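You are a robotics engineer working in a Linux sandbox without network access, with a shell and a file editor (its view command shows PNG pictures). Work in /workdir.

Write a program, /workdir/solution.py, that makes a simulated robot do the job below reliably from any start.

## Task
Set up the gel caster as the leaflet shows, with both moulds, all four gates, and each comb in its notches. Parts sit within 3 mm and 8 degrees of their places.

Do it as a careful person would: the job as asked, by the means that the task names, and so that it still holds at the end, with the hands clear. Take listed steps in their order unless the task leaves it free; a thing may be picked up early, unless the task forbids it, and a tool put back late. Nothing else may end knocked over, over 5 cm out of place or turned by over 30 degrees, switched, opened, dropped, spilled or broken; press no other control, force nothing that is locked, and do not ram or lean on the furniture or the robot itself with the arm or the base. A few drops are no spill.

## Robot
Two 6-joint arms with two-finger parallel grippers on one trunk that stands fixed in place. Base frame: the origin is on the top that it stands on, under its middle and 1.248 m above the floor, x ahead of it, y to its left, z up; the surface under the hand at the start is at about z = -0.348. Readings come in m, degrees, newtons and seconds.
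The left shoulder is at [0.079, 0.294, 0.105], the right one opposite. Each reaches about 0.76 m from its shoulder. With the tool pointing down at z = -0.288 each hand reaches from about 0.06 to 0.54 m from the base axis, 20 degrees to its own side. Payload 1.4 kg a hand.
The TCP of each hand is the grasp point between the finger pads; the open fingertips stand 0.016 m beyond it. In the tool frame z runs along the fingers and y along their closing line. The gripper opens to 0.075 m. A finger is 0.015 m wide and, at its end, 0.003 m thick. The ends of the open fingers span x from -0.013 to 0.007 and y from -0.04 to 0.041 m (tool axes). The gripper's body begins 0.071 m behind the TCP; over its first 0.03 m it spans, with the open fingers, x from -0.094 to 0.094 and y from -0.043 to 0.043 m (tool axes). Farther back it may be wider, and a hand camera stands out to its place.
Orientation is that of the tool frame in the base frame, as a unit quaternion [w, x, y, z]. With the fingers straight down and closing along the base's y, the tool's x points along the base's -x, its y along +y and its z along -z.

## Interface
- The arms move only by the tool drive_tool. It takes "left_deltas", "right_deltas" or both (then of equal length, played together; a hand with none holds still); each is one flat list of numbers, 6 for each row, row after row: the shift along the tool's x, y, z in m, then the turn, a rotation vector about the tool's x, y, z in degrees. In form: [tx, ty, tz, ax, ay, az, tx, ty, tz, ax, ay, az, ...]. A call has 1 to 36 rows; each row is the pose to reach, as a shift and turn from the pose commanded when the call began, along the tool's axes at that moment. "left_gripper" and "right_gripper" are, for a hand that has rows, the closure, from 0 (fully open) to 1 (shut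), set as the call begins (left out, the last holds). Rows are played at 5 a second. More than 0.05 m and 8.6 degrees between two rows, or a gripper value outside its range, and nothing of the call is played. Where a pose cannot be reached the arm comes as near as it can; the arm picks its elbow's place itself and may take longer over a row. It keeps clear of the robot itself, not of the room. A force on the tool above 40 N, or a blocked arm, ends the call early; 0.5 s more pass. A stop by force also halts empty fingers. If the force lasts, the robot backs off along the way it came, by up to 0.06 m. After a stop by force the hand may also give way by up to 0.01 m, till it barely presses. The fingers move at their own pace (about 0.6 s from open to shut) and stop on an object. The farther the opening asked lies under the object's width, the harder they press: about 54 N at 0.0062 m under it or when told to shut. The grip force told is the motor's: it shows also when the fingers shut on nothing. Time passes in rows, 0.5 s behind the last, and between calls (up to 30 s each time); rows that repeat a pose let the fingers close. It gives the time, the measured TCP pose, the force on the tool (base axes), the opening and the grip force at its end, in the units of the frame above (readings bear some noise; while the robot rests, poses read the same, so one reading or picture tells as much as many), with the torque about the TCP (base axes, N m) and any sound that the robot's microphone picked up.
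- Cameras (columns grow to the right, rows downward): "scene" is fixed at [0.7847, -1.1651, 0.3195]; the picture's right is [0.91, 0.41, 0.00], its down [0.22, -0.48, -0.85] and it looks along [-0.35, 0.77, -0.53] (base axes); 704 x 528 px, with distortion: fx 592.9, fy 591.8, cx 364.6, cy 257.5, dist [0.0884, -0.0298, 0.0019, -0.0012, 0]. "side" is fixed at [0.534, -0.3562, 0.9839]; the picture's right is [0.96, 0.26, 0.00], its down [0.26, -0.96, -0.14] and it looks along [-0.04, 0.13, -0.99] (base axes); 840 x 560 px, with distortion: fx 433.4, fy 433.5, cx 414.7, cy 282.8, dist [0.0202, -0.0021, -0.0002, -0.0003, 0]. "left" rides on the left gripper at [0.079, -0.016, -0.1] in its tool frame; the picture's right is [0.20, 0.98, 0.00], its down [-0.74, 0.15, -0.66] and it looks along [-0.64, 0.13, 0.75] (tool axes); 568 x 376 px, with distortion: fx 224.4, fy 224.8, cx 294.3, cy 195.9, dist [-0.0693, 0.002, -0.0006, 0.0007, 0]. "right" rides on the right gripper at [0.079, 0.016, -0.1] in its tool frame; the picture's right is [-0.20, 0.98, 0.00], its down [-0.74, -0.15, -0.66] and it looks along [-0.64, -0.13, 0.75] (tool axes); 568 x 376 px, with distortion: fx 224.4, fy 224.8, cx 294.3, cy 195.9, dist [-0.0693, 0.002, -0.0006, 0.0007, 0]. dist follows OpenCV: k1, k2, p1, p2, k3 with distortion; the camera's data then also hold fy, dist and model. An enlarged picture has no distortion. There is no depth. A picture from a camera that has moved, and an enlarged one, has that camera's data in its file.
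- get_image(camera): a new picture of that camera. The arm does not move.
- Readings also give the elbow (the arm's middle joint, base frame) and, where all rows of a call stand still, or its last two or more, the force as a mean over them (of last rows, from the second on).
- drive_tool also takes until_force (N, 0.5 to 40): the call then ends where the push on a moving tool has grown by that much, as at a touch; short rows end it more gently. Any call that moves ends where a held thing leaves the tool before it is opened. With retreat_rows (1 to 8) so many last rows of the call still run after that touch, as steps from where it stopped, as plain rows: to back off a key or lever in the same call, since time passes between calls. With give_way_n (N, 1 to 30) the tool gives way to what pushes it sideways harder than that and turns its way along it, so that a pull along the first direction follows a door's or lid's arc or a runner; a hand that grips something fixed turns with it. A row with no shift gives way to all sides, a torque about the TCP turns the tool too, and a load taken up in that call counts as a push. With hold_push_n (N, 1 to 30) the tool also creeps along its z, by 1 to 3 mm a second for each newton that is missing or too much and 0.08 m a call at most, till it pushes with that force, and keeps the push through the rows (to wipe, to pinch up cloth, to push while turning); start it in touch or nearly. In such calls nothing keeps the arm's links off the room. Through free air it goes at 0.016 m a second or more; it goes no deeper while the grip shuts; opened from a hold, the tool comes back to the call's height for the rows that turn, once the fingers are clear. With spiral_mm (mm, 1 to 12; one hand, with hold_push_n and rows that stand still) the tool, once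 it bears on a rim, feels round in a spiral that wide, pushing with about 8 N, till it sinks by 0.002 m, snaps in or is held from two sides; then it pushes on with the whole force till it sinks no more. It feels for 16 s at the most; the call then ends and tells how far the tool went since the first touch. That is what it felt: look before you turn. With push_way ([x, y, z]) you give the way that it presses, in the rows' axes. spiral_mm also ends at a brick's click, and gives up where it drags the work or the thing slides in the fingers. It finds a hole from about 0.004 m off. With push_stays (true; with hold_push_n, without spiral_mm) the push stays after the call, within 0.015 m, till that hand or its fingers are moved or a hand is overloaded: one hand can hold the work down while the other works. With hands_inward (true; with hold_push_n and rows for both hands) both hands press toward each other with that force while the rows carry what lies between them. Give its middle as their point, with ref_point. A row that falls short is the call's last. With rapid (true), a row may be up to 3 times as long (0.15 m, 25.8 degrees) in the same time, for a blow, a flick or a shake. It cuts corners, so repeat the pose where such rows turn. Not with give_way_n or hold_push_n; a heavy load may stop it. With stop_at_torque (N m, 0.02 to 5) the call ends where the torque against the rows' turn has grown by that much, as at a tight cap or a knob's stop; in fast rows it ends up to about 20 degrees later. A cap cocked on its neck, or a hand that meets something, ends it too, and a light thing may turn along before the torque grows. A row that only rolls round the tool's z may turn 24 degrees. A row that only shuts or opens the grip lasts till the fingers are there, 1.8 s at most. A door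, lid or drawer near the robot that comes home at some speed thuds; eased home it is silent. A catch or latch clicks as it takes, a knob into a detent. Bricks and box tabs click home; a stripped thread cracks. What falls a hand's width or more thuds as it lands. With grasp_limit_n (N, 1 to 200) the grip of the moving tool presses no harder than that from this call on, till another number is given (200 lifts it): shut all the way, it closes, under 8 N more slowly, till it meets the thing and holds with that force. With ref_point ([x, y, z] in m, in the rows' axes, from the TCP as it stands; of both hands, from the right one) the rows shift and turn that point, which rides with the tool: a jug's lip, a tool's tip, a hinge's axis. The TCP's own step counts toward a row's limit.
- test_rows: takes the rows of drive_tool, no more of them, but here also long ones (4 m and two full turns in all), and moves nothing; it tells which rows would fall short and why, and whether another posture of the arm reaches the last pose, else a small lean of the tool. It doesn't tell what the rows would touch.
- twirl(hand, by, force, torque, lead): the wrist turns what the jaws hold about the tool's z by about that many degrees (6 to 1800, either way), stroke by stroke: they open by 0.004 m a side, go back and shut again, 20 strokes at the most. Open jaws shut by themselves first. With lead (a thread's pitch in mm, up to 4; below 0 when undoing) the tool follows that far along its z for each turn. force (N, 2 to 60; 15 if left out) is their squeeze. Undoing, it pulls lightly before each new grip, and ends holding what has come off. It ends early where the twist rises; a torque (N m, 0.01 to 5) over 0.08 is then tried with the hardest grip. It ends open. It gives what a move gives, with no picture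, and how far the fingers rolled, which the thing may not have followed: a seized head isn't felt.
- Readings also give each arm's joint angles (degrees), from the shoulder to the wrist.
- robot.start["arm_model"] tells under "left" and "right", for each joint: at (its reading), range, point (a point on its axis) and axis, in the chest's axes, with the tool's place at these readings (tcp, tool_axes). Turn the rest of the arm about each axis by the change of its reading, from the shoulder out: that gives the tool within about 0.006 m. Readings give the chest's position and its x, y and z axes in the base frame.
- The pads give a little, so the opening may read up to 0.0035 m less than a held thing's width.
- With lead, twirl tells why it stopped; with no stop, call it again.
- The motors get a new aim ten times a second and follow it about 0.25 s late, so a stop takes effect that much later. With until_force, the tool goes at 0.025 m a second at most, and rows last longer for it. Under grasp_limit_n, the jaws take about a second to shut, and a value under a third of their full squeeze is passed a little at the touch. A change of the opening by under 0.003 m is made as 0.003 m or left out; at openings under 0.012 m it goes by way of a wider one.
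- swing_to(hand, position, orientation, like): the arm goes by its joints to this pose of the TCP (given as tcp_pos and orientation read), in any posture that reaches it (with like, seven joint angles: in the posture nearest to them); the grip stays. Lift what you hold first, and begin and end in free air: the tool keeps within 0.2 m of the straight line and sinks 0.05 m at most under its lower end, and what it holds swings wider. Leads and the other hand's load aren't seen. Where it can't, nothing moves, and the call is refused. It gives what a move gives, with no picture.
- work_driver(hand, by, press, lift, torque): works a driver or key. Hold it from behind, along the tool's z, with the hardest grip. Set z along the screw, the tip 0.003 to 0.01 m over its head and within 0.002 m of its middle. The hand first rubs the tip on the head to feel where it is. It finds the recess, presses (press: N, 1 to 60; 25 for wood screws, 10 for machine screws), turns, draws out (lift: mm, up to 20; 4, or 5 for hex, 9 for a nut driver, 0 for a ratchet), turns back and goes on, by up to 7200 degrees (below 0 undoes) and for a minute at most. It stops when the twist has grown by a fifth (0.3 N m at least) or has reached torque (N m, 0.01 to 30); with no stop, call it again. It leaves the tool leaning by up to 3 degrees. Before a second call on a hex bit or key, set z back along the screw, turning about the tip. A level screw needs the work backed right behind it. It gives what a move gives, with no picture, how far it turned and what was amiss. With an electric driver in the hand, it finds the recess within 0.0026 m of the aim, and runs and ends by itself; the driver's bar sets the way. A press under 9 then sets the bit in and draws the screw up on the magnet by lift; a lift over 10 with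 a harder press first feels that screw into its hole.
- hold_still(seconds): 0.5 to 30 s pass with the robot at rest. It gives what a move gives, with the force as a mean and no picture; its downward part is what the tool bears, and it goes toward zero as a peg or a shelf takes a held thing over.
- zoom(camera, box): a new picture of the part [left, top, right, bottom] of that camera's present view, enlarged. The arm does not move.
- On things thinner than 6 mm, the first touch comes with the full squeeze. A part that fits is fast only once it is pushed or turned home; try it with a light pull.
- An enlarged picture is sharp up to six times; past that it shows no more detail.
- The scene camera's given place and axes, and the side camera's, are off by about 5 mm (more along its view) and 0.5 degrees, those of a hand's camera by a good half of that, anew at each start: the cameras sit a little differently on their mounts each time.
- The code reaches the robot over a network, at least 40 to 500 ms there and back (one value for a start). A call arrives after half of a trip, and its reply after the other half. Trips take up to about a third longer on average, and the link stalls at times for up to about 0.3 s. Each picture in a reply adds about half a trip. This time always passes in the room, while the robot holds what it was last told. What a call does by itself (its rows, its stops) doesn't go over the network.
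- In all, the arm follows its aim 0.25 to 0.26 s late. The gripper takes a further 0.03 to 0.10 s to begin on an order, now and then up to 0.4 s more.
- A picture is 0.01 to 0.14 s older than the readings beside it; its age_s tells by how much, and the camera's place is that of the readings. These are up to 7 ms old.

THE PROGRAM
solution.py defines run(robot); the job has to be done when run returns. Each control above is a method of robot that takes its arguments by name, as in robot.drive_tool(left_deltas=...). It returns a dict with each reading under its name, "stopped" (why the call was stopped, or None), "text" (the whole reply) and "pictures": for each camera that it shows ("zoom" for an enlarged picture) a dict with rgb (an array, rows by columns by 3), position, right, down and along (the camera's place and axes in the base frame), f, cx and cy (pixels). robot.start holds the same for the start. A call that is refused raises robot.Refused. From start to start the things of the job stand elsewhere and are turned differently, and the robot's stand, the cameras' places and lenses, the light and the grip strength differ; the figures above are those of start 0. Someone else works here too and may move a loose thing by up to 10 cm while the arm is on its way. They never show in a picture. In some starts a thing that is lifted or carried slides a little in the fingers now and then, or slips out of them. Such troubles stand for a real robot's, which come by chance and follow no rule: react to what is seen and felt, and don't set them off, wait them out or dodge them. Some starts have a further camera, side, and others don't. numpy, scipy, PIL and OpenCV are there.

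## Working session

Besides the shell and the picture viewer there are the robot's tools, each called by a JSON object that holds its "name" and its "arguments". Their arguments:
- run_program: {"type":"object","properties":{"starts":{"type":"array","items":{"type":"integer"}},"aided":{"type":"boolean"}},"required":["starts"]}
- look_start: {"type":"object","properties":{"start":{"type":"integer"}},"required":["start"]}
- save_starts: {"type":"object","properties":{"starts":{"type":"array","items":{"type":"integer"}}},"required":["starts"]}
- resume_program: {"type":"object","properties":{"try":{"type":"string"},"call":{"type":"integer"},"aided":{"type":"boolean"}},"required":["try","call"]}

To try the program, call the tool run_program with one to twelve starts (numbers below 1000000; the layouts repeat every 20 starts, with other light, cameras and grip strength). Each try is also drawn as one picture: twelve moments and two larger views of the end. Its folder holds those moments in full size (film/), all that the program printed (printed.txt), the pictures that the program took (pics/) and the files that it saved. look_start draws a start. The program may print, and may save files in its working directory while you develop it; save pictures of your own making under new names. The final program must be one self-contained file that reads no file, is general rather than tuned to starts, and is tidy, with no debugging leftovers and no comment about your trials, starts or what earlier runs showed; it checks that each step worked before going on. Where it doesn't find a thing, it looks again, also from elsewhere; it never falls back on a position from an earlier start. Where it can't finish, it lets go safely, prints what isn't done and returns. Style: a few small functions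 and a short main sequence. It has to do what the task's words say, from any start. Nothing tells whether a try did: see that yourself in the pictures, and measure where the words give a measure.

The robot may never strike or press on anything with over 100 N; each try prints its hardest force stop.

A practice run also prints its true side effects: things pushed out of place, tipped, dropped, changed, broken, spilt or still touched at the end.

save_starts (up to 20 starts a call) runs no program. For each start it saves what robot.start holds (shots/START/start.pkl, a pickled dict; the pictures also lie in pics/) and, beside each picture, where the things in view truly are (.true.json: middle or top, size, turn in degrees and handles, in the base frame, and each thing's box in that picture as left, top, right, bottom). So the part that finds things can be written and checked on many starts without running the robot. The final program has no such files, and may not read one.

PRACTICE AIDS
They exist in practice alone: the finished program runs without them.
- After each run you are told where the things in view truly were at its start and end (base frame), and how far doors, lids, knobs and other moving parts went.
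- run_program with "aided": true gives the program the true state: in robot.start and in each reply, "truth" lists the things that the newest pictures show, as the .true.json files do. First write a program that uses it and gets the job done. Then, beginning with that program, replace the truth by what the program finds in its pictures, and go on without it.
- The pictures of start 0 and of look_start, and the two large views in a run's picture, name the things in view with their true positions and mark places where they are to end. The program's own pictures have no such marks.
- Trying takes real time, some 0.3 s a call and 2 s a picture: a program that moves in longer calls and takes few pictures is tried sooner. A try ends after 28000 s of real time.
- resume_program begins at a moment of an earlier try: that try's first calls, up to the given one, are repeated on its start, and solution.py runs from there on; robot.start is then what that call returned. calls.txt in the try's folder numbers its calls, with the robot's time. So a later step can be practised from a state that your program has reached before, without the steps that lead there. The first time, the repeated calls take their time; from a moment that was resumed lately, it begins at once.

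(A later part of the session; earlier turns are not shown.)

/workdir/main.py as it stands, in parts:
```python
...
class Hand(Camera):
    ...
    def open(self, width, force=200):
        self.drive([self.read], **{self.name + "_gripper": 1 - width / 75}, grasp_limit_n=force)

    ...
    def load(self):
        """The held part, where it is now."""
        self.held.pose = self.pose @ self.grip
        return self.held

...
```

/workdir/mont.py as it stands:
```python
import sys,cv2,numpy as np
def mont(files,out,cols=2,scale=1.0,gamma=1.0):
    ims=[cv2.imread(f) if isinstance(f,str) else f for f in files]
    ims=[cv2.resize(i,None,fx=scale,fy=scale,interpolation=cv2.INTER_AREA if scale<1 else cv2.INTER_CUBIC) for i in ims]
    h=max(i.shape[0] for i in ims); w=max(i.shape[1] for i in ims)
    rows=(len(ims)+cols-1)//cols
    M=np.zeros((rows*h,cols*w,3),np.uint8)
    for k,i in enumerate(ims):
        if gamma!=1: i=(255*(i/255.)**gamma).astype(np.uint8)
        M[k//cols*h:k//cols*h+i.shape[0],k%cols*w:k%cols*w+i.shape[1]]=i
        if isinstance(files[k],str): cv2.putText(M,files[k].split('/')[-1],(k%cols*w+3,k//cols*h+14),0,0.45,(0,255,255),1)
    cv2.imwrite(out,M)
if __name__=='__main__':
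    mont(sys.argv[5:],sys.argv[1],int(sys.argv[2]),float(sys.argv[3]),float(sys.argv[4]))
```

{"name": "run_program", "arguments": {"starts": [500,502,503,505,511,513,515,516,517,518,524,539]}}

```text
start 500: the program ran to its end; ended at 560 s after 350 calls; force stops 0; side effects: none; picture: runs/028_start500/film.png
truly, at the start (base frame, m): gel mould middle [0.353, -0.155, -0.329], turned 90.0 degrees; casting gate middle [0.409, -0.28, -0.316], turned 90.0 degrees; coarse comb middle [0.409, 0.36, -0.315], turned 90.0 degrees; casting gate middle [0.365, -0.28, -0.316], turned 90.0 degrees; fine comb middle [0.365, 0.36, -0.315], turned 90.0 degrees; gel mould middle [0.353, 0.235, -0.329], turned 90.0 degrees; casting gate middle [0.321, -0.28, -0.316], turned 90.0 degrees; fine comb middle [0.277, 0.36, -0.315], turned 90.0 degrees; casting gate middle [0.277, -0.28, -0.316], turned 90.0 degrees; coarse comb middle [0.321, 0.36, -0.315], turned 90.0 degrees; foil cap middle [0.035, -0.225, -0.182], turned -85.0 degrees
truly, at the end (base frame, m): gel mould middle [0.353, -0.016, -0.315], turned 90.0 degrees; casting gate middle [0.407, -0.016, -0.31], turned 90.0 degrees; coarse comb middle [0.353, 0.096, -0.302], turned 90.0 degrees; casting gate middle [0.299, -0.016, -0.31], turned 90.0 degrees; fine comb middle [0.353, -0.015, -0.302], turned 90.0 degrees; gel mould middle [0.353, 0.096, -0.315], turned 90.0 degrees; casting gate middle [0.299, 0.096, -0.31], turned 90.0 degrees; fine comb middle [0.321, 0.097, -0.302], turned 90.0 degrees; casting gate middle [0.407, 0.097, -0.31], turned 90.0 degrees; coarse comb middle [0.322, -0.018, -0.302], turned 90.0 degrees; foil cap middle [0.035, -0.225, -0.182], turned -85.0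 degrees; remote control middle [-0.02, -0.515, 0.01], turned -98.0 degrees; comb holder middle [0.343, 0.36, -0.328], turned 91.0 degrees; gate holder middle [0.345, -0.281, -0.334], turned 91.0 degrees
truly, parts that move: film box flap turns from 0 (shut) to 120 (open) degrees: 16 at the start, 16 to 16 on the way, 16 at the end; rear unit fourth drawer slides from 0 (shut) to 300 (open) mm: 0 at the start, 0 to 0 on the way, 0 at the end
The gel caster is set up.

start 502: the program ran to its end; ended at 683 s after 392 calls; force stops 0; side effects: none; picture: runs/028_start502/film.png
truly, at the start (base frame, m): gel mould middle [0.353, -0.105, -0.329], turned 90.0 degrees; casting gate middle [0.409, -0.23, -0.316], turned 90.0 degrees; coarse comb middle [0.409, 0.41, -0.315], turned 90.0 degrees; casting gate middle [0.365, -0.23, -0.316], turned 90.0 degrees; fine comb middle [0.365, 0.41, -0.315], turned 90.0 degrees; gel mould middle [0.353, 0.285, -0.329], turned 90.0 degrees; casting gate middle [0.321, -0.23, -0.316], turned 90.0 degrees; fine comb middle [0.277, 0.41, -0.315], turned 90.0 degrees; casting gate middle [0.277, -0.23, -0.316], turned 90.0 degrees; coarse comb middle [0.321, 0.41, -0.315], turned 90.0 degrees; foil cap middle [0.035, -0.175, -0.182], turned -85.0 degrees
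truly, at the end (base frame, m): gel mould middle [0.353, 0.034, -0.315], turned 90.0 degrees; casting gate middle [0.407, 0.147, -0.31], turned 90.0 degrees; coarse comb middle [0.321, 0.034, -0.302], turned 90.0 degrees; casting gate middle [0.406, 0.033, -0.31], turned 90.0 degrees; fine comb middle [0.353, 0.034, -0.302], turned 90.0 degrees; gel mould middle [0.353, 0.146, -0.315], turned 90.0 degrees; casting gate middle [0.3, 0.034, -0.31], turned 90.0 degrees; fine comb middle [0.321, 0.147, -0.302], turned 90.0 degrees; casting gate middle [0.3, 0.146, -0.31], turned 90.0 degrees; coarse comb middle [0.354, 0.146, -0.302], turned 90.0 degrees; foil cap middle [0.035, -0.175, -0.182], turned -85.0 degrees; remote control middle [-0.02, -0.465, 0.01], turned -98.0 degrees; comb holder middle [0.345, 0.41, -0.328], turned 90.0 degrees; gate holder middle [0.344, -0.23, -0.334], turned 90.0 degrees
truly, parts that move: film box flap turns from 0 (shut) to 120 (open) degrees: 16 at the start, 16 to 16 on the way, 16 at the end; rear unit fourth drawer slides from 0 (shut) to 300 (open) mm: 0 at the start, 0 to 0 on the way, 0 at the end
The gel caster is set up.

start 503: the program ran to its end; ended at 637 s after 354 calls; force stops 0; side effects: none; picture: runs/028_start503/film.png
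truly, at the start (base frame, m): gel mould middle [0.353, -0.155, -0.329], turned 90.0 degrees; casting gate middle [0.409, -0.28, -0.316], turned 90.0 degrees; coarse comb middle [0.409, 0.36, -0.315], turned 90.0 degrees; casting gate middle [0.365, -0.28, -0.316], turned 90.0 degrees; fine comb middle [0.365, 0.36, -0.315], turned 90.0 degrees; gel mould middle [0.353, 0.235, -0.329], turned 90.0 degrees; casting gate middle [0.321, -0.28, -0.316], turned 90.0 degrees; fine comb middle [0.277, 0.36, -0.315], turned 90.0 degrees; casting gate middle [0.277, -0.28, -0.316], turned 90.0 degrees; coarse comb middle [0.321, 0.36, -0.315], turned 90.0 degrees; foil cap middle [0.035, -0.225, -0.182], turned -85.0 degrees
truly, at the end (base frame, m): gel mould middle [0.353, -0.016, -0.315], turned 90.0 degrees; casting gate middle [0.407, -0.016, -0.31], turned 90.0 degrees; coarse comb middle [0.353, 0.095, -0.302], turned 90.0 degrees; casting gate middle [0.3, -0.016, -0.31], turned 90.0 degrees; fine comb middle [0.321, 0.097, -0.302], turned 90.0 degrees; gel mould middle [0.353, 0.096, -0.315], turned 90.0 degrees; casting gate middle [0.3, 0.097, -0.31], turned 90.0 degrees; fine comb middle [0.354, -0.016, -0.302], turned 90.0 degrees; casting gate middle [0.407, 0.096, -0.31], turned 90.0 degrees; coarse comb middle [0.321, -0.016, -0.302], turned 90.0 degrees; foil cap middle [0.035, -0.225, -0.182], turned -85.0 degrees; remote control middle [-0.02, -0.515, 0.01], turned -98.0 degrees; comb holder middle [0.347, 0.36, -0.328], turned 90.0 degrees; gate holder middle [0.343, -0.28, -0.334], turned 90.0 degrees
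truly, parts that move: film box flap turns from 0 (shut) to 120 (open) degrees: 16 at the start, 16 to 16 on the way, 16 at the end
The gel caster is set up.

start 505: the program ran to its end; ended at 560 s after 354 calls; force stops 0; side effects: none; picture: runs/028_start505/film.png
truly, at the start (base frame, m): gel mould middle [0.353, -0.155, -0.329], turned 90.0 degrees; casting gate middle [0.409, -0.28, -0.316], turned 90.0 degrees; coarse comb middle [0.409, 0.36, -0.315], turned 90.0 degrees; casting gate middle [0.365, -0.28, -0.316], turned 90.0 degrees; fine comb middle [0.365, 0.36, -0.315], turned 90.0 degrees; gel mould middle [0.353, 0.235, -0.329], turned 90.0 degrees; casting gate middle [0.321, -0.28, -0.316], turned 90.0 degrees; fine comb middle [0.277, 0.36, -0.315], turned 90.0 degrees; casting gate middle [0.277, -0.28, -0.316], turned 90.0 degrees; coarse comb middle [0.321, 0.36, -0.315], turned 90.0 degrees; foil cap middle [0.035, -0.225, -0.182], turned -85.0 degrees
truly, at the end (base frame, m): gel mould middle [0.354, -0.016, -0.315], turned 90.0 degrees; casting gate middle [0.407, -0.016, -0.31], turned 90.0 degrees; coarse comb middle [0.354, 0.096, -0.302], turned 90.0 degrees; casting gate middle [0.299, -0.017, -0.31], turned 90.0 degrees; fine comb middle [0.322, 0.097, -0.302], turned 90.0 degrees; gel mould middle [0.353, 0.096, -0.315], turned 90.0 degrees; casting gate middle [0.3, 0.097, -0.31], turned 90.0 degrees; fine comb middle [0.353, -0.016, -0.302], turned 90.0 degrees; casting gate middle [0.407, 0.097, -0.31], turned 90.0 degrees; coarse comb middle [0.322, -0.017, -0.302], turned 90.0 degrees; foil cap middle [0.035, -0.225, -0.182], turned -85.0 degrees; remote control middle [-0.02, -0.515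, 0.01], turned -98.0 degrees; comb holder middle [0.342, 0.36, -0.328], turned 91.0 degrees; gate holder middle [0.345, -0.28, -0.334], turned 90.0 degrees
truly, parts that move: film box flap turns from 0 (shut) to 120 (open) degrees: 16 at the start, 16 to 16 on the way, 16 at the end
The gel caster is set up.

start 511: the program ran to its end; ended at 608 s after 376 calls; force stops 0; side effects: none; picture: runs/028_start511/film.png
truly, at the start (base frame, m): gel mould middle [0.403, -0.155, -0.329], turned 90.0 degrees; casting gate middle [0.459, -0.28, -0.316], turned 90.0 degrees; coarse comb middle [0.459, 0.36, -0.315], turned 90.0 degrees; casting gate middle [0.415, -0.28, -0.316], turned 90.0 degrees; fine comb middle [0.415, 0.36, -0.315], turned 90.0 degrees; gel mould middle [0.403, 0.235, -0.329], turned 90.0 degrees; casting gate middle [0.371, -0.28, -0.316], turned 90.0 degrees; fine comb middle [0.327, 0.36, -0.315], turned 90.0 degrees; casting gate middle [0.327, -0.28, -0.316], turned 90.0 degrees; coarse comb middle [0.371, 0.36, -0.315], turned 90.0 degrees; foil cap middle [0.085, -0.225, -0.182], turned -85.0 degrees
truly, at the end (base frame, m): gel mould middle [0.403, -0.016, -0.315], turned 90.0 degrees; casting gate middle [0.456, 0.097, -0.31], turned 90.0 degrees; coarse comb middle [0.403, 0.097, -0.302], turned 90.0 degrees; casting gate middle [0.35, -0.017, -0.31], turned 90.0 degrees; fine comb middle [0.371, 0.097, -0.302], turned 90.0 degrees; gel mould middle [0.403, 0.096, -0.315], turned 90.0 degrees; casting gate middle [0.456, -0.017, -0.31], turned 90.0 degrees; fine comb middle [0.403, -0.016, -0.302], turned 90.0 degrees; casting gate middle [0.35, 0.097, -0.31], turned 90.0 degrees; coarse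 comb middle [0.371, -0.016, -0.302], turned 90.0 degrees; foil cap middle [0.085, -0.225, -0.182], turned -85.0 degrees; remote control middle [0.03, -0.515, 0.01], turned -98.0 degrees; comb holder middle [0.389, 0.36, -0.328], turned 91.0 degrees; gate holder middle [0.396, -0.281, -0.334], turned 90.0 degrees
truly, parts that move: film box flap turns from 0 (shut) to 120 (open) degrees: 16 at the start, 16 to 16 on the way, 16 at the end
The gel caster is set up.

start 513: the program ran to its end; ended at 627 s after 327 calls; force stops 0; side effects: none; picture: runs/028_start513/film.png
truly, at the start (base frame, m): gel mould middle [0.353, -0.155, -0.329], turned 90.0 degrees; casting gate middle [0.409, -0.28, -0.316], turned 90.0 degrees; coarse comb middle [0.409, 0.36, -0.315], turned 90.0 degrees; casting gate middle [0.365, -0.28, -0.316], turned 90.0 degrees; fine comb middle [0.365, 0.36, -0.315], turned 90.0 degrees; gel mould middle [0.353, 0.235, -0.329], turned 90.0 degrees; casting gate middle [0.321, -0.28, -0.316], turned 90.0 degrees; fine comb middle [0.277, 0.36, -0.315], turned 90.0 degrees; casting gate middle [0.277, -0.28, -0.316], turned 90.0 degrees; coarse comb middle [0.321, 0.36, -0.315], turned 90.0 degrees; foil cap middle [0.035, -0.225, -0.182], turned -85.0 degrees
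truly, at the end (base frame, m): gel mould middle [0.353, -0.016, -0.315], turned 90.0 degrees; casting gate middle [0.407, -0.016, -0.31], turned 90.0 degrees; coarse comb middle [0.353, 0.096, -0.302], turned 90.0 degrees; casting gate middle [0.299, -0.016, -0.31], turned 90.0 degrees; fine comb middle [0.353, -0.016, -0.302], turned 90.0 degrees; gel mould middle [0.353, 0.096, -0.315], turned 90.0 degrees; casting gate middle [0.3, 0.097, -0.31], turned 90.0 degrees; fine comb middle [0.319, 0.094, -0.298], turned 90.0 degrees; casting gate middle [0.407, 0.097, -0.31], turned 90.0 degrees; coarse comb middle [0.321, -0.016, -0.302], turned 90.0 degrees; foil cap middle [0.035, -0.225, -0.182], turned -85.0 degrees; remote control middle [-0.02, -0.515, 0.01], turned -98.0 degrees; comb holder middle [0.342, 0.36, -0.328], turned 91.0 degrees; gate holder middle [0.341, -0.28, -0.334], turned 90.0 degrees
truly, parts that move: film box flap turns from 0 (shut) to 120 (open) degrees: 16 at the start, 16 to 16 on the way, 16 at the end
Stopped: a fine comb has fallen over.
Not in place: fine comb

start 515: the program ran to its end; ended at 665 s after 354 calls; force stops 0; side effects: none; picture: runs/028_start515/film.png
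truly, at the start (base frame, m): gel mould middle [0.353, -0.155, -0.329], turned 90.0 degrees; casting gate middle [0.409, -0.28, -0.316], turned 90.0 degrees; coarse comb middle [0.409, 0.36, -0.315], turned 90.0 degrees; casting gate middle [0.365, -0.28, -0.316], turned 90.0 degrees; fine comb middle [0.365, 0.36, -0.315], turned 90.0 degrees; gel mould middle [0.353, 0.235, -0.329], turned 90.0 degrees; casting gate middle [0.321, -0.28, -0.316], turned 90.0 degrees; fine comb middle [0.277, 0.36, -0.315], turned 90.0 degrees; casting gate middle [0.277, -0.28, -0.316], turned 90.0 degrees; coarse comb middle [0.321, 0.36, -0.315], turned 90.0 degrees; foil cap middle [0.035, -0.225, -0.182], turned -85.0 degrees
truly, at the end (base frame, m): gel mould middle [0.353, -0.016, -0.315], turned 90.0 degrees; casting gate middle [0.407, -0.017, -0.31], turned 90.0 degrees; coarse comb middle [0.354, 0.095, -0.302], turned 90.0 degrees; casting gate middle [0.3, -0.016, -0.31], turned 90.0 degrees; fine comb middle [0.321, 0.097, -0.302], turned 90.0 degrees; gel mould middle [0.353, 0.096, -0.315], turned 90.0 degrees; casting gate middle [0.3, 0.096, -0.31], turned 90.0 degrees; fine comb middle [0.353, -0.016, -0.302], turned 90.0 degrees; casting gate middle [0.407, 0.097, -0.31], turned 90.0 degrees; coarse comb middle [0.321, -0.015, -0.302], turned 90.0 degrees; foil cap middle [0.035, -0.225, -0.182], turned -85.0 degrees; remote control middle [-0.02, -0.515, 0.01], turned -98.0 degrees; comb holder middle [0.342, 0.36, -0.328], turned 91.0 degrees; gate holder middle [0.343, -0.277, -0.334], turned 89.0 degrees
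The gel caster is set up.

start 516: the program ran to its end; ended at 544 s after 354 calls; force stops 0; side effects: none; picture: runs/028_start516/film.png
truly, at the start (base frame, m): gel mould middle [0.353, -0.155, -0.329], turned 90.0 degrees; casting gate middle [0.409, -0.28, -0.316], turned 90.0 degrees; coarse comb middle [0.409, 0.36, -0.315], turned 90.0 degrees; casting gate middle [0.365, -0.28, -0.316], turned 90.0 degrees; fine comb middle [0.365, 0.36, -0.315], turned 90.0 degrees; gel mould middle [0.353, 0.235, -0.329], turned 90.0 degrees; casting gate middle [0.321, -0.28, -0.316], turned 90.0 degrees; fine comb middle [0.277, 0.36, -0.315], turned 90.0 degrees; casting gate middle [0.277, -0.28, -0.316], turned 90.0 degrees; coarse comb middle [0.321, 0.36, -0.315], turned 90.0 degrees
truly, at the end (base frame, m): gel mould middle [0.353, -0.016, -0.315], turned 90.0 degrees; casting gate middle [0.407, -0.016, -0.31], turned 90.0 degrees; coarse comb middle [0.354, 0.096, -0.302], turned 90.0 degrees; casting gate middle [0.299, -0.016, -0.31], turned 90.0 degrees; fine comb middle [0.353, -0.016, -0.302], turned 90.0 degrees; gel mould middle [0.354, 0.096, -0.315], turned 90.0 degrees; casting gate middle [0.3, 0.097, -0.31], turned 90.0 degrees; fine comb middle [0.322, 0.096, -0.302], turned 90.0 degrees; casting gate middle [0.407, 0.096, -0.31], turned 90.0 degrees; coarse comb middle [0.32, -0.015, -0.302], turned 90.0 degrees; comb holder middle [0.347, 0.36, -0.328], turned 90.0 degrees; remote control middle [-0.02, -0.515, 0.01], turned -98.0 degrees; gate holder middle [0.345, -0.28, -0.334], turned 90.0 degrees
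truly, parts that move: film box flap turns from 0 (shut) to 120 (open) degrees: 16 at the start, 16 to 16 on the way, 16 at the end; rear unit fourth drawer slides from 0 (shut) to 300 (open) mm: 0 at the start, 0 to 0 on the way, 0 at the end; tip box lid turns from 0 (shut) to 110 (open) degrees: -0 at the start, -0 to -0 on the way, -0 at the end
The gel caster is set up.

start 517: the program ran to its end; ended at 595 s after 354 calls; force stops 0; side effects: none; picture: runs/028_start517/film.png
truly, at the start (base frame, m): gel mould middle [0.353, -0.155, -0.329], turned 90.0 degrees; casting gate middle [0.409, -0.28, -0.316], turned 90.0 degrees; coarse comb middle [0.409, 0.36, -0.315], turned 90.0 degrees; casting gate middle [0.365, -0.28, -0.316], turned 90.0 degrees; fine comb middle [0.365, 0.36, -0.315], turned 90.0 degrees; gel mould middle [0.353, 0.235, -0.329], turned 90.0 degrees; casting gate middle [0.321, -0.28, -0.316], turned 90.0 degrees; fine comb middle [0.277, 0.36, -0.315], turned 90.0 degrees; casting gate middle [0.277, -0.28, -0.316], turned 90.0 degrees; coarse comb middle [0.321, 0.36, -0.315], turned 90.0 degrees; foil cap middle [0.035, -0.225, -0.182], turned -85.0 degrees
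truly, at the end (base frame, m): gel mould middle [0.353, -0.016, -0.315], turned 90.0 degrees; casting gate middle [0.407, -0.017, -0.31], turned 90.0 degrees; coarse comb middle [0.354, 0.096, -0.302], turned 90.0 degrees; casting gate middle [0.3, -0.016, -0.31], turned 90.0 degrees; fine comb middle [0.353, -0.016, -0.302], turned 90.0 degrees; gel mould middle [0.354, 0.096, -0.315], turned 90.0 degrees; casting gate middle [0.299, 0.095, -0.31], turned 90.0 degrees; fine comb middle [0.322, 0.097, -0.302], turned 90.0 degrees; casting gate middle [0.407, 0.097, -0.31], turned 90.0 degrees; coarse comb middle [0.321, -0.016, -0.302], turned 90.0 degrees; foil cap middle [0.035, -0.225, -0.182], turned -85.0 degrees; remote control middle [-0.02, -0.515, 0.01], turned -98.0 degrees; comb holder middle [0.343, 0.36, -0.328], turned 90.0 degrees; gate holder middle [0.342, -0.28, -0.334], turned 90.0 degrees
truly, parts that move: film box flap turns from 0 (shut) to 120 (open) degrees: 16 at the start, 16 to 16 on the way, 16 at the end; rear unit fourth drawer slides from 0 (shut) to 300 (open) mm: 0 at the start, 0 to 0 on the way, 0 at the end
The gel caster is set up.

start 518: the program ran to its end; ended at 622 s after 356 calls; force stops 0; side effects: none; picture: runs/028_start518/film.png
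truly, at the start (base frame, m): gel mould middle [0.353, -0.155, -0.329], turned 90.0 degrees; casting gate middle [0.409, -0.28, -0.316], turned 90.0 degrees; coarse comb middle [0.409, 0.36, -0.315], turned 90.0 degrees; casting gate middle [0.365, -0.28, -0.316], turned 90.0 degrees; fine comb middle [0.365, 0.36, -0.315], turned 90.0 degrees; gel mould middle [0.353, 0.235, -0.329], turned 90.0 degrees; casting gate middle [0.321, -0.28, -0.316], turned 90.0 degrees; fine comb middle [0.277, 0.36, -0.315], turned 90.0 degrees; casting gate middle [0.277, -0.28, -0.316], turned 90.0 degrees; coarse comb middle [0.321, 0.36, -0.315], turned 90.0 degrees; foil cap middle [0.035, -0.225, -0.182], turned -85.0 degrees
truly, at the end (base frame, m): gel mould middle [0.353, -0.016, -0.315], turned 90.0 degrees; casting gate middle [0.407, -0.017, -0.31], turned 90.0 degrees; coarse comb middle [0.353, 0.096, -0.302], turned 90.0 degrees; casting gate middle [0.299, -0.017, -0.31], turned 90.0 degrees; fine comb middle [0.321, 0.096, -0.302], turned 90.0 degrees; gel mould middle [0.353, 0.096, -0.315], turned 90.0 degrees; casting gate middle [0.3, 0.096, -0.31], turned 90.0 degrees; fine comb middle [0.353, -0.015, -0.302], turned 90.0 degrees; casting gate middle [0.406, 0.095, -0.31], turned 90.0 degrees; coarse comb middle [0.321, -0.016, -0.302], turned 90.0 degrees; foil cap middle [0.035, -0.225, -0.182], turned -85.0 degrees; remote control middle [-0.02, -0.515, 0.01], turned -98.0 degrees; comb holder middle [0.345, 0.36, -0.328], turned 90.0 degrees; gate holder middle [0.346, -0.28, -0.334], turned 90.0 degrees
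truly, parts that move: film box flap turns from 0 (shut) to 120 (open) degrees: 16 at the start, 16 to 16 on the way, 16 at the end; rear unit fourth drawer slides from 0 (shut) to 300 (open) mm: 0 at the start, 0 to 0 on the way, 0 at the end
The gel caster is set up.

start 524: the program ran to its end; ended at 710 s after 452 calls; force stops 0; side effects: none; picture: runs/028_start524/film.png
truly, at the start (base frame, m): gel mould middle [0.297, 0.105, 0.019], turned -90.0 degrees; casting gate middle [0.241, 0.23, 0.032], turned -90.0 degrees; coarse comb middle [0.241, -0.41, 0.033], turned -90.0 degrees; casting gate middle [0.285, 0.23, 0.032], turned -90.0 degrees; fine comb middle [0.285, -0.41, 0.033], turned -90.0 degrees; gel mould middle [0.297, -0.285, 0.019], turned -90.0 degrees; casting gate middle [0.329, 0.23, 0.032], turned -90.0 degrees; fine comb middle [0.373, -0.41, 0.033], turned -90.0 degrees; casting gate middle [0.373, 0.23, 0.032], turned -90.0 degrees; coarse comb middle [0.329, -0.41, 0.033], turned -90.0 degrees; gate holder middle [0.307, 0.23, 0.014], turned -90.0 degrees; comb holder middle [0.307, -0.41, 0.02], turned -90.0 degrees; gel caster middle [0.288, -0.09, 0.023], turned -90.0 degrees; gel kit tray middle [0.307, -0.09, 0.006], turned -90.0 degrees; leaflet middle [0.26, 0.607, 0.133], turned -68.0 degrees; foil cap middle [0.615, 0.175, 0.166], turned 95.0 degrees
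truly, at the end (base frame, m): gel mould middle [0.298, -0.033, 0.033], turned -90.0 degrees; casting gate middle [0.243, -0.145, 0.038], turned -90.0 degrees; coarse comb middle [0.33, -0.034, 0.046], turned -90.0 degrees; casting gate middle [0.244, -0.033, 0.038], turned -90.0 degrees; fine comb middle [0.329, -0.147, 0.046], turned -91.0 degrees; gel mould middle [0.297, -0.146, 0.033], turned -90.0 degrees; casting gate middle [0.35, -0.147, 0.038], turned -90.0 degrees; fine comb middle [0.298, -0.036, 0.046], turned -90.0 degrees; casting gate middle [0.351, -0.033, 0.038], turned -90.0 degrees; coarse comb middle [0.297, -0.146, 0.046], turned -90.0 degrees; comb holder middle [0.312, -0.41, 0.02], turned -90.0 degrees; gate holder middle [0.312, 0.23, 0.014], turned -90.0 degrees; foil cap middle [0.615, 0.175, 0.166], turned 95.0 degrees; conical flask middle [0.615, 0.175, 0.088], turned 95.0 degrees; gel caster middle [0.288, -0.09, 0.023], turned -90.0 degrees; gel kit tray middle [0.307, -0.09, 0.006], turned -90.0 degrees
truly, parts that move: film box flap turns from 0 (shut) to 120 (open) degrees: 16 at the start, 16 to 16 on the way, 16 at the end; rear unit fourth drawer slides from 0 (shut) to 300 (open) mm: 0 at the start, 0 to 0 on the way, 0 at the end
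The gel caster is set up.

start 539: the program ran to its end; ended at 545 s after 337 calls; force stops 0; side effects: none; picture: runs/028_start539/film.png
truly, at the start (base frame, m): gel mould middle [0.297, 0.205, 0.019], turned -90.0 degrees; casting gate middle [0.241, 0.33, 0.032], turned -90.0 degrees; coarse comb middle [0.241, -0.31, 0.033], turned -90.0 degrees; casting gate middle [0.285, 0.33, 0.032], turned -90.0 degrees; fine comb middle [0.285, -0.31, 0.033], turned -90.0 degrees; gel mould middle [0.297, -0.185, 0.019], turned -90.0 degrees; casting gate middle [0.329, 0.33, 0.032], turned -90.0 degrees; fine comb middle [0.373, -0.31, 0.033], turned -90.0 degrees; casting gate middle [0.373, 0.33, 0.032], turned -90.0 degrees; coarse comb middle [0.329, -0.31, 0.033], turned -90.0 degrees; comb holder middle [0.307, -0.31, 0.02], turned -90.0 degrees; gate holder middle [0.307, 0.33, 0.014], turned -90.0 degrees; foil cap middle [0.615, 0.275, 0.166], turned 95.0 degrees; gel caster middle [0.288, 0.01, 0.023], turned -90.0 degrees; gel kit tray middle [0.307, 0.01, 0.006], turned -90.0 degrees; conical flask middle [0.615, 0.275, 0.088], turned 95.0 degrees
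truly, at the end (base frame, m): gel mould middle [0.297, 0.067, 0.033], turned -90.0 degrees; casting gate middle [0.243, 0.067, 0.038], turned -90.0 degrees; coarse comb middle [0.297, -0.048, 0.046], turned -90.0 degrees; casting gate middle [0.243, -0.045, 0.038], turned -90.0 degrees; fine comb middle [0.329, -0.047, 0.046], turned -90.0 degrees; gel mould middle [0.297, -0.046, 0.033], turned -90.0 degrees; casting gate middle [0.35, -0.045, 0.038], turned -90.0 degrees; fine comb middle [0.297, 0.066, 0.046], turned -90.0 degrees; casting gate middle [0.351, 0.067, 0.038], turned -90.0 degrees; coarse comb middle [0.328, 0.066, 0.046], turned -90.0 degrees; comb holder middle [0.312, -0.31, 0.02], turned -90.0 degrees; gate holder middle [0.31, 0.33, 0.014], turned -90.0 degrees; foil cap middle [0.615, 0.275, 0.166], turned 95.0 degrees; conical flask middle [0.615, 0.275, 0.088], turned 95.0 degrees; gel caster middle [0.288, 0.01, 0.023], turned -90.0 degrees; gel kit tray middle [0.307, 0.01, 0.006], turned -90.0 degrees
truly, parts that move: film box flap turns from 0 (shut) to 120 (open) degrees: 16 at the start, 16 to 16 on the way, 16 at the end; rear unit fourth drawer slides from 0 (shut) to 300 (open) mm: 0 at the start, 0 to 0 on the way, 0 at the end
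The gel caster is set up.
```

```bash
cd /workdir; tail -32 runs/028_start513/calls.txt | tr '\n' ';'; ls runs/028_start513/pics | tail -30 | tr '\n' ' '; python3 mont.py v/m513.png 3 0.62 0.8 $(ls runs/028_start513/pics/*_zoom.png | tail -9)
```

```text
296 560.7 s drive_tool;297 561.0 s zoom;298 563.3 s drive_tool;299 563.6 s zoom;300 566.0 s drive_tool;301 566.3 s zoom;302 568.6 s drive_tool;303 569.0 s zoom;304 572.5 s drive_tool;305 574.4 s drive_tool;306 574.7 s zoom;307 576.7 s drive_tool;308 578.0 s drive_tool;309 581.4 s drive_tool;310 581.7 s zoom;311 586.0 s drive_tool;312 586.3 s zoom;313 588.9 s drive_tool;314 589.3 s zoom;315 591.5 s drive_tool;316 591.8 s zoom;317 594.6 s drive_tool;318 596.4 s drive_tool;319 596.7 s zoom;320 599.2 s drive_tool;321 602.9 s drive_tool;322 604.4 s drive_tool;323 605.6 s drive_tool;324 605.9 s zoom;325 611.9 s drive_tool;326 612.2 s zoom;327 626.9 s drive_tool;334_zoom.json 334_zoom.png 337_zoom.json 337_zoom.png 339_zoom.json 339_zoom.png 341_zoom.json 341_zoom.png 343_zoom.json 343_zoom.png 345_zoom.json 345_zoom.png 347_zoom.json 347_zoom.png 350_zoom.json 350_zoom.png 355_zoom.json 355_zoom.png 357_zoom.json 357_zoom.png 359_zoom.json 359_zoom.png 361_zoom.json 361_zoom.png 364_zoom.json 364_zoom.png 369_zoom.json 369_zoom.png 372_zoom.json 372_zoom.png 
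```

View /workdir/v/m513.png

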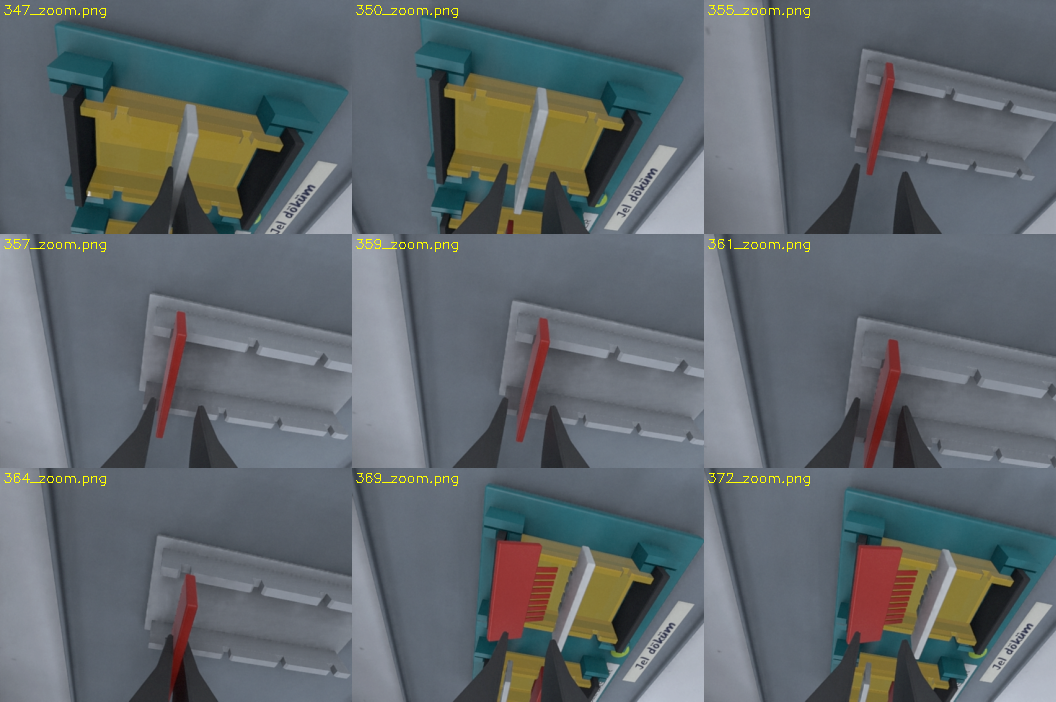

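```bash
cd /workdir && cat > solution.py <<'EOF'
def run(robot):
    print(robot.start['text'][:900])
    robot.zoom(camera='left', box=[153,30,437,226])
EOF
```

```text
(no output)
```

{"name": "resume_program", "arguments": {"try": "028_start513", "call": 321}}

```text
start 513: the program ran to its end; ended at 604 s after 1 calls; force stops 0; side effects: none; picture: runs/029_start513/film.png
truly, at the start (base frame, m): gel mould middle [0.353, -0.155, -0.329], turned 90.0 degrees; casting gate middle [0.409, -0.28, -0.316], turned 90.0 degrees; coarse comb middle [0.409, 0.36, -0.315], turned 90.0 degrees; casting gate middle [0.365, -0.28, -0.316], turned 90.0 degrees; fine comb middle [0.365, 0.36, -0.315], turned 90.0 degrees; gel mould middle [0.353, 0.235, -0.329], turned 90.0 degrees; casting gate middle [0.321, -0.28, -0.316], turned 90.0 degrees; fine comb middle [0.277, 0.36, -0.315], turned 90.0 degrees; casting gate middle [0.277, -0.28, -0.316], turned 90.0 degrees; coarse comb middle [0.321, 0.36, -0.315], turned 90.0 degrees; foil cap middle [0.035, -0.225, -0.182], turned -85.0 degrees
truly, at the end (base frame, m): gel mould middle [0.353, -0.016, -0.315], turned 90.0 degrees; casting gate middle [0.407, -0.016, -0.31], turned 90.0 degrees; coarse comb middle [0.353, 0.096, -0.302], turned 90.0 degrees; casting gate middle [0.299, -0.016, -0.31], turned 90.0 degrees; fine comb middle [0.353, -0.016, -0.302], turned 90.0 degrees; gel mould middle [0.353, 0.096, -0.315], turned 90.0 degrees; casting gate middle [0.3, 0.097, -0.31], turned 90.0 degrees; fine comb middle [0.319, 0.094, -0.298], turned 90.0 degrees; casting gate middle [0.407, 0.097, -0.31], turned 90.0 degrees; coarse comb middle [0.321, -0.016, -0.302], turned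 90.0 degrees; gel caster middle [0.362, 0.04, -0.325], turned 90.0 degrees; gel kit tray middle [0.343, 0.04, -0.342], turned 90.0 degrees; comb holder middle [0.342, 0.36, -0.328], turned 91.0 degrees; sealing film box middle [-0.025, 0.23, -0.285], turned -96.0 degrees; sealing film roll middle [-0.025, 0.23, -0.295], turned -96.0 degrees; film box flap middle [-0.044, 0.232, -0.211], turned to 16.0 degrees (shut 0.0, open 120.0)
truly, parts that move: film box flap turns from 0 (shut) to 120 (open) degrees: 16 at the start, 16 to 16 on the way, 16 at the end
time_s: 602.9
left_tcp_pos: [0.3226, 0.0957, -0.2262]
left_orientation: [0.009, 0.705, 0.709, -0.034]
left_contact_force: [-0.2, 0.4, 0.7]
left_wrist_torque: [-0.01, -0.01, -0.02]
left_grip_width: 0.0
left_grip_force: 40.4
left_joint angles: [41.5, 58.7, 0.0, 108.6, 11.9, 86.0, -48.2]
left_elbow: [0.244, 0.1368, 0.2419]
right_tcp_pos: [0.3173, -0.2764, 0.1024]
right_orientation: [-0.015, -0.003, 0.999, -0.029]
right_contact_force: [0.6, 0.6, -1.0]
right_wrist_torque: [0.04, -0.04, 0.05]
right_grip_width: 0.0234
right_grip_force: 0.0
right_joint angles: [6.3, 8.6, 0.0, 100.9, 72.6, 93.2, 5.9]
right_elbow: [0.1191, -0.2929, 0.3659]
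left joints allow a turn about the tool's z of: [70.0, -170.0]
chest position: [0.0, 0.0001, 0.1049]
chest axes: [[1.0, 0.0, 0.0], [0.0, 1.0, 0.0], [0.0, 0.0, 1.0]]
stopped in row 12 (left hand): the held thing left the tool; the commanded pose is now the measur
```

```bash
cd /workdir && cp main.py solution.py && cat > t40.py <<'EOF'
import glob, json, sys, collections
for d in sorted(sum((glob.glob(f'/workdir/runs/{n}_*') for n in sys.argv[1:]),[])):
    js=sorted(glob.glob(d+'/pics/*_zoom.json')); D=[json.load(open(j)) for j in js]
    key=[(round(x['f']),round(x['cx']),round(x['cy'])) for x in D]
    common=[k for k,c in collections.Counter(key).most_common(2)]
    first=min(i for i,k in enumerate(key) if k in common)
    odd=[js[i].split('/')[-1][:3] for i in range(first,len(js)) if key[i] not in common]
    print(d[-3:],len(js),'searches after the survey:',odd[:14])
EOF
python3 t40.py 026 028
```

```text
401 154 searches after the survey: ['005', '007', '008', '013', '014', '015', '019', '020', '021', '025', '026', '027', '030', '032']
404 172 searches after the survey: ['005', '007', '008', '013', '014', '015', '019', '020', '021', '025', '026', '027', '030', '031']
406 169 searches after the survey: ['005', '007', '008', '013', '014', '015', '019', '020', '021', '025', '026', '027', '030', '031']
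407 177 searches after the survey: ['005', '007', '008', '012', '014', '015', '018', '020', '021', '024', '026', '027', '030', '031']
408 159 searches after the survey: ['005', '007', '008', '013', '014', '015', '019', '020', '021', '025', '026', '027', '030', '031']
409 150 searches after the survey: ['005', '007', '008', '013', '014', '015', '019', '020', '021', '024', '026', '027', '030', '031']
410 153 searches after the survey: ['005', '007', '008', '013', '014', '015', '019', '020', '021', '025', '026', '027', '031', '032']
412 154 searches after the survey: ['006', '007', '009', '013', '014', '015', '019', '020', '021', '025', '026', '027', '031', '032']
414 168 searches after the survey: ['005', '007', '008', '013', '014', '015', '019', '020', '021', '025', '026', '027', '031', '032']
419 145 searches after the survey: ['005', '007', '008', '013', '014', '015', '019', '020', '021', '025', '026', '027', '031', '032']
500 156 searches after the survey: ['005', '007', '008', '013', '014', '015', '019', '020', '021', '025', '026', '027', '030', '031']
502 172 searches after the survey: ['006', '007', '009', '013', '014', '015', '019', '020', '021', '025', '026', '027', '031', '032']
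503 157 searches after the survey: ['006', '007', '009', '013', '014', '015', '019', '020', '021', '025', '026', '027', '031', '032']
505 157 searches after the survey: ['005', '007', '008', '013', '014', '015', '019', '020', '021', '025', '026', '027', '030', '031']
511 165 searches after the survey: ['005', '007', '008', '013', '014', '015', '019', '020', '021', '025', '026', '027', '030', '032']
513 144 searches after the survey: ['006', '007', '009', '013', '014', '015', '019', '020', '021', '025', '026', '027', '031', '032']
515 154 searches after the survey: ['006', '007', '009', '013', '014', '015', '019', '020', '021', '025', '026', '027', '031', '032']
516 157 searches after the survey: ['005', '007', '008', '013', '014', '015', '019', '020', '021', '025', '026', '027', '030', '031']
517 158 searches after the survey: ['005', '007', '008', '013', '014', '015', '019', '020', '021', '025', '026', '027', '030', '032']
518 158 searches after the survey: ['006', '007', '009', '013', '014', '015', '019', '020', '021', '025', '026', '027', '031', '032']
524 198 searches after the survey: ['005', '007', '008', '012', '014', '015', '019', '020', '021', '025', '026', '027', '030', '031']
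539 148 searches after the survey: ['005', '007', '008', '013', '014', '015', '019', '020', '021', '025', '026', '027', '031', '032']
```

```bash
cd /workdir && cat > t40.py <<'EOF'
import glob, json, sys, collections, re
for d in sorted(sum((glob.glob(f'/workdir/runs/{n}_*') for n in sys.argv[1:]),[])):
    js=sorted(glob.glob(d+'/pics/*_zoom.json')); D=[json.load(open(j)) for j in js]
    key=[(round(x['f']),round(x['cx']),round(x['cy'])) for x in D]
    common=collections.Counter(key).most_common(1)[0][0]
    first=key.index(common)
    odd=[js[i].split('/')[-1][:3] for i in range(first,len(js)) if key[i]!=common]
    print(d[-3:],len(js),odd[:14],end='; ')
EOF
python3 t40.py 026 028
```

```text
401 154 []; 404 172 []; 406 169 ['046', '047', '048', '049', '050']; 407 177 []; 408 159 []; 409 150 []; 410 153 []; 412 154 []; 414 168 []; 419 145 []; 500 156 []; 502 172 ['093', '094', '095', '096', '098']; 503 157 []; 505 157 []; 511 165 []; 513 144 []; 515 154 []; 516 157 []; 517 158 []; 518 158 []; 524 198 []; 539 148 []; 
```

```bash
cd /workdir && python3 - <<'EOF'
import glob, cv2, mont
def pick(d,lo,hi):
    return [f for f in sorted(glob.glob(f'runs/{d}/pics/*_zoom.png')) if lo<=int(f.split('/')[-1][:3])<=hi]
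fs=pick('026_start406',36,53)[:10]+pick('028_start502',80,101)[:10]
ims=[]
for f in fs:
    i=cv2.resize(cv2.imread(f),(300,200)); cv2.putText(i,f[14:17]+' '+f[-12:-9],(3,14),0,0.5,(0,255,255),1); ims.append(i)
mont.mont(ims,'v/m406.png',5,1.0,0.8)
EOF
```

```text
(no output)
```

View /workdir/v/m406.png

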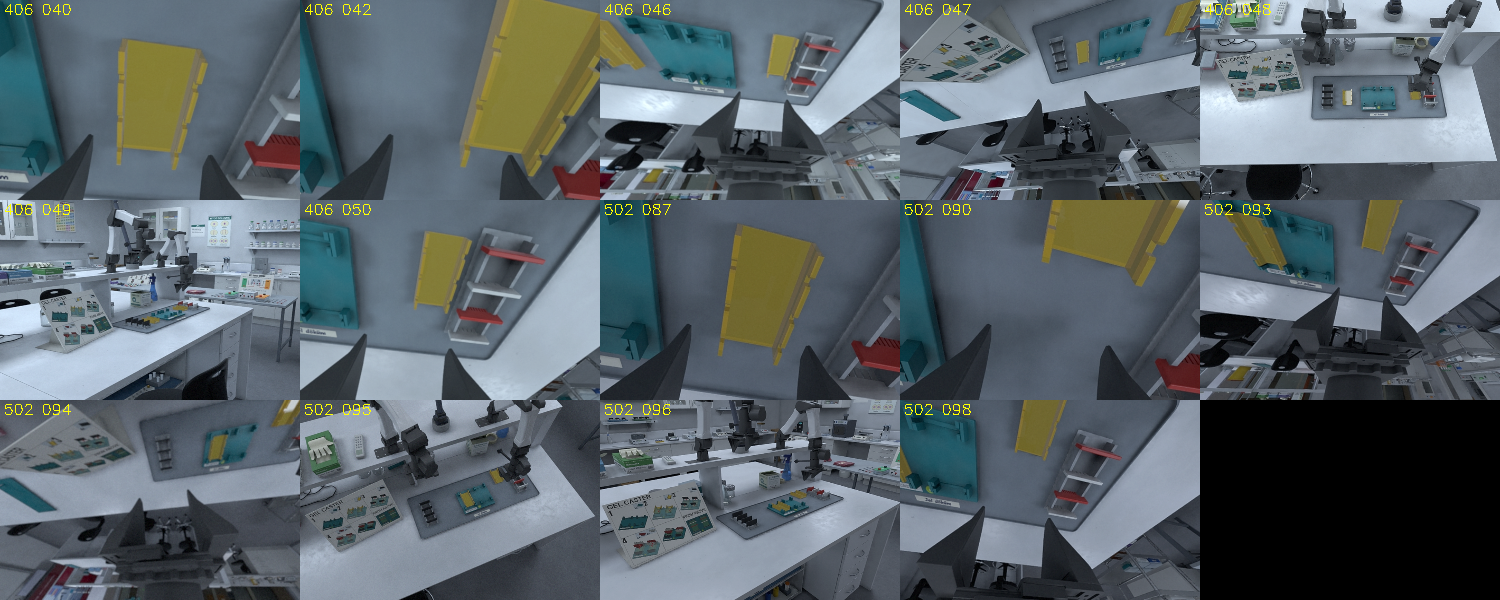

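```bash
cd /workdir && cmp solution.py runs/026_start404/solution.py && echo same
```

```text
same
```

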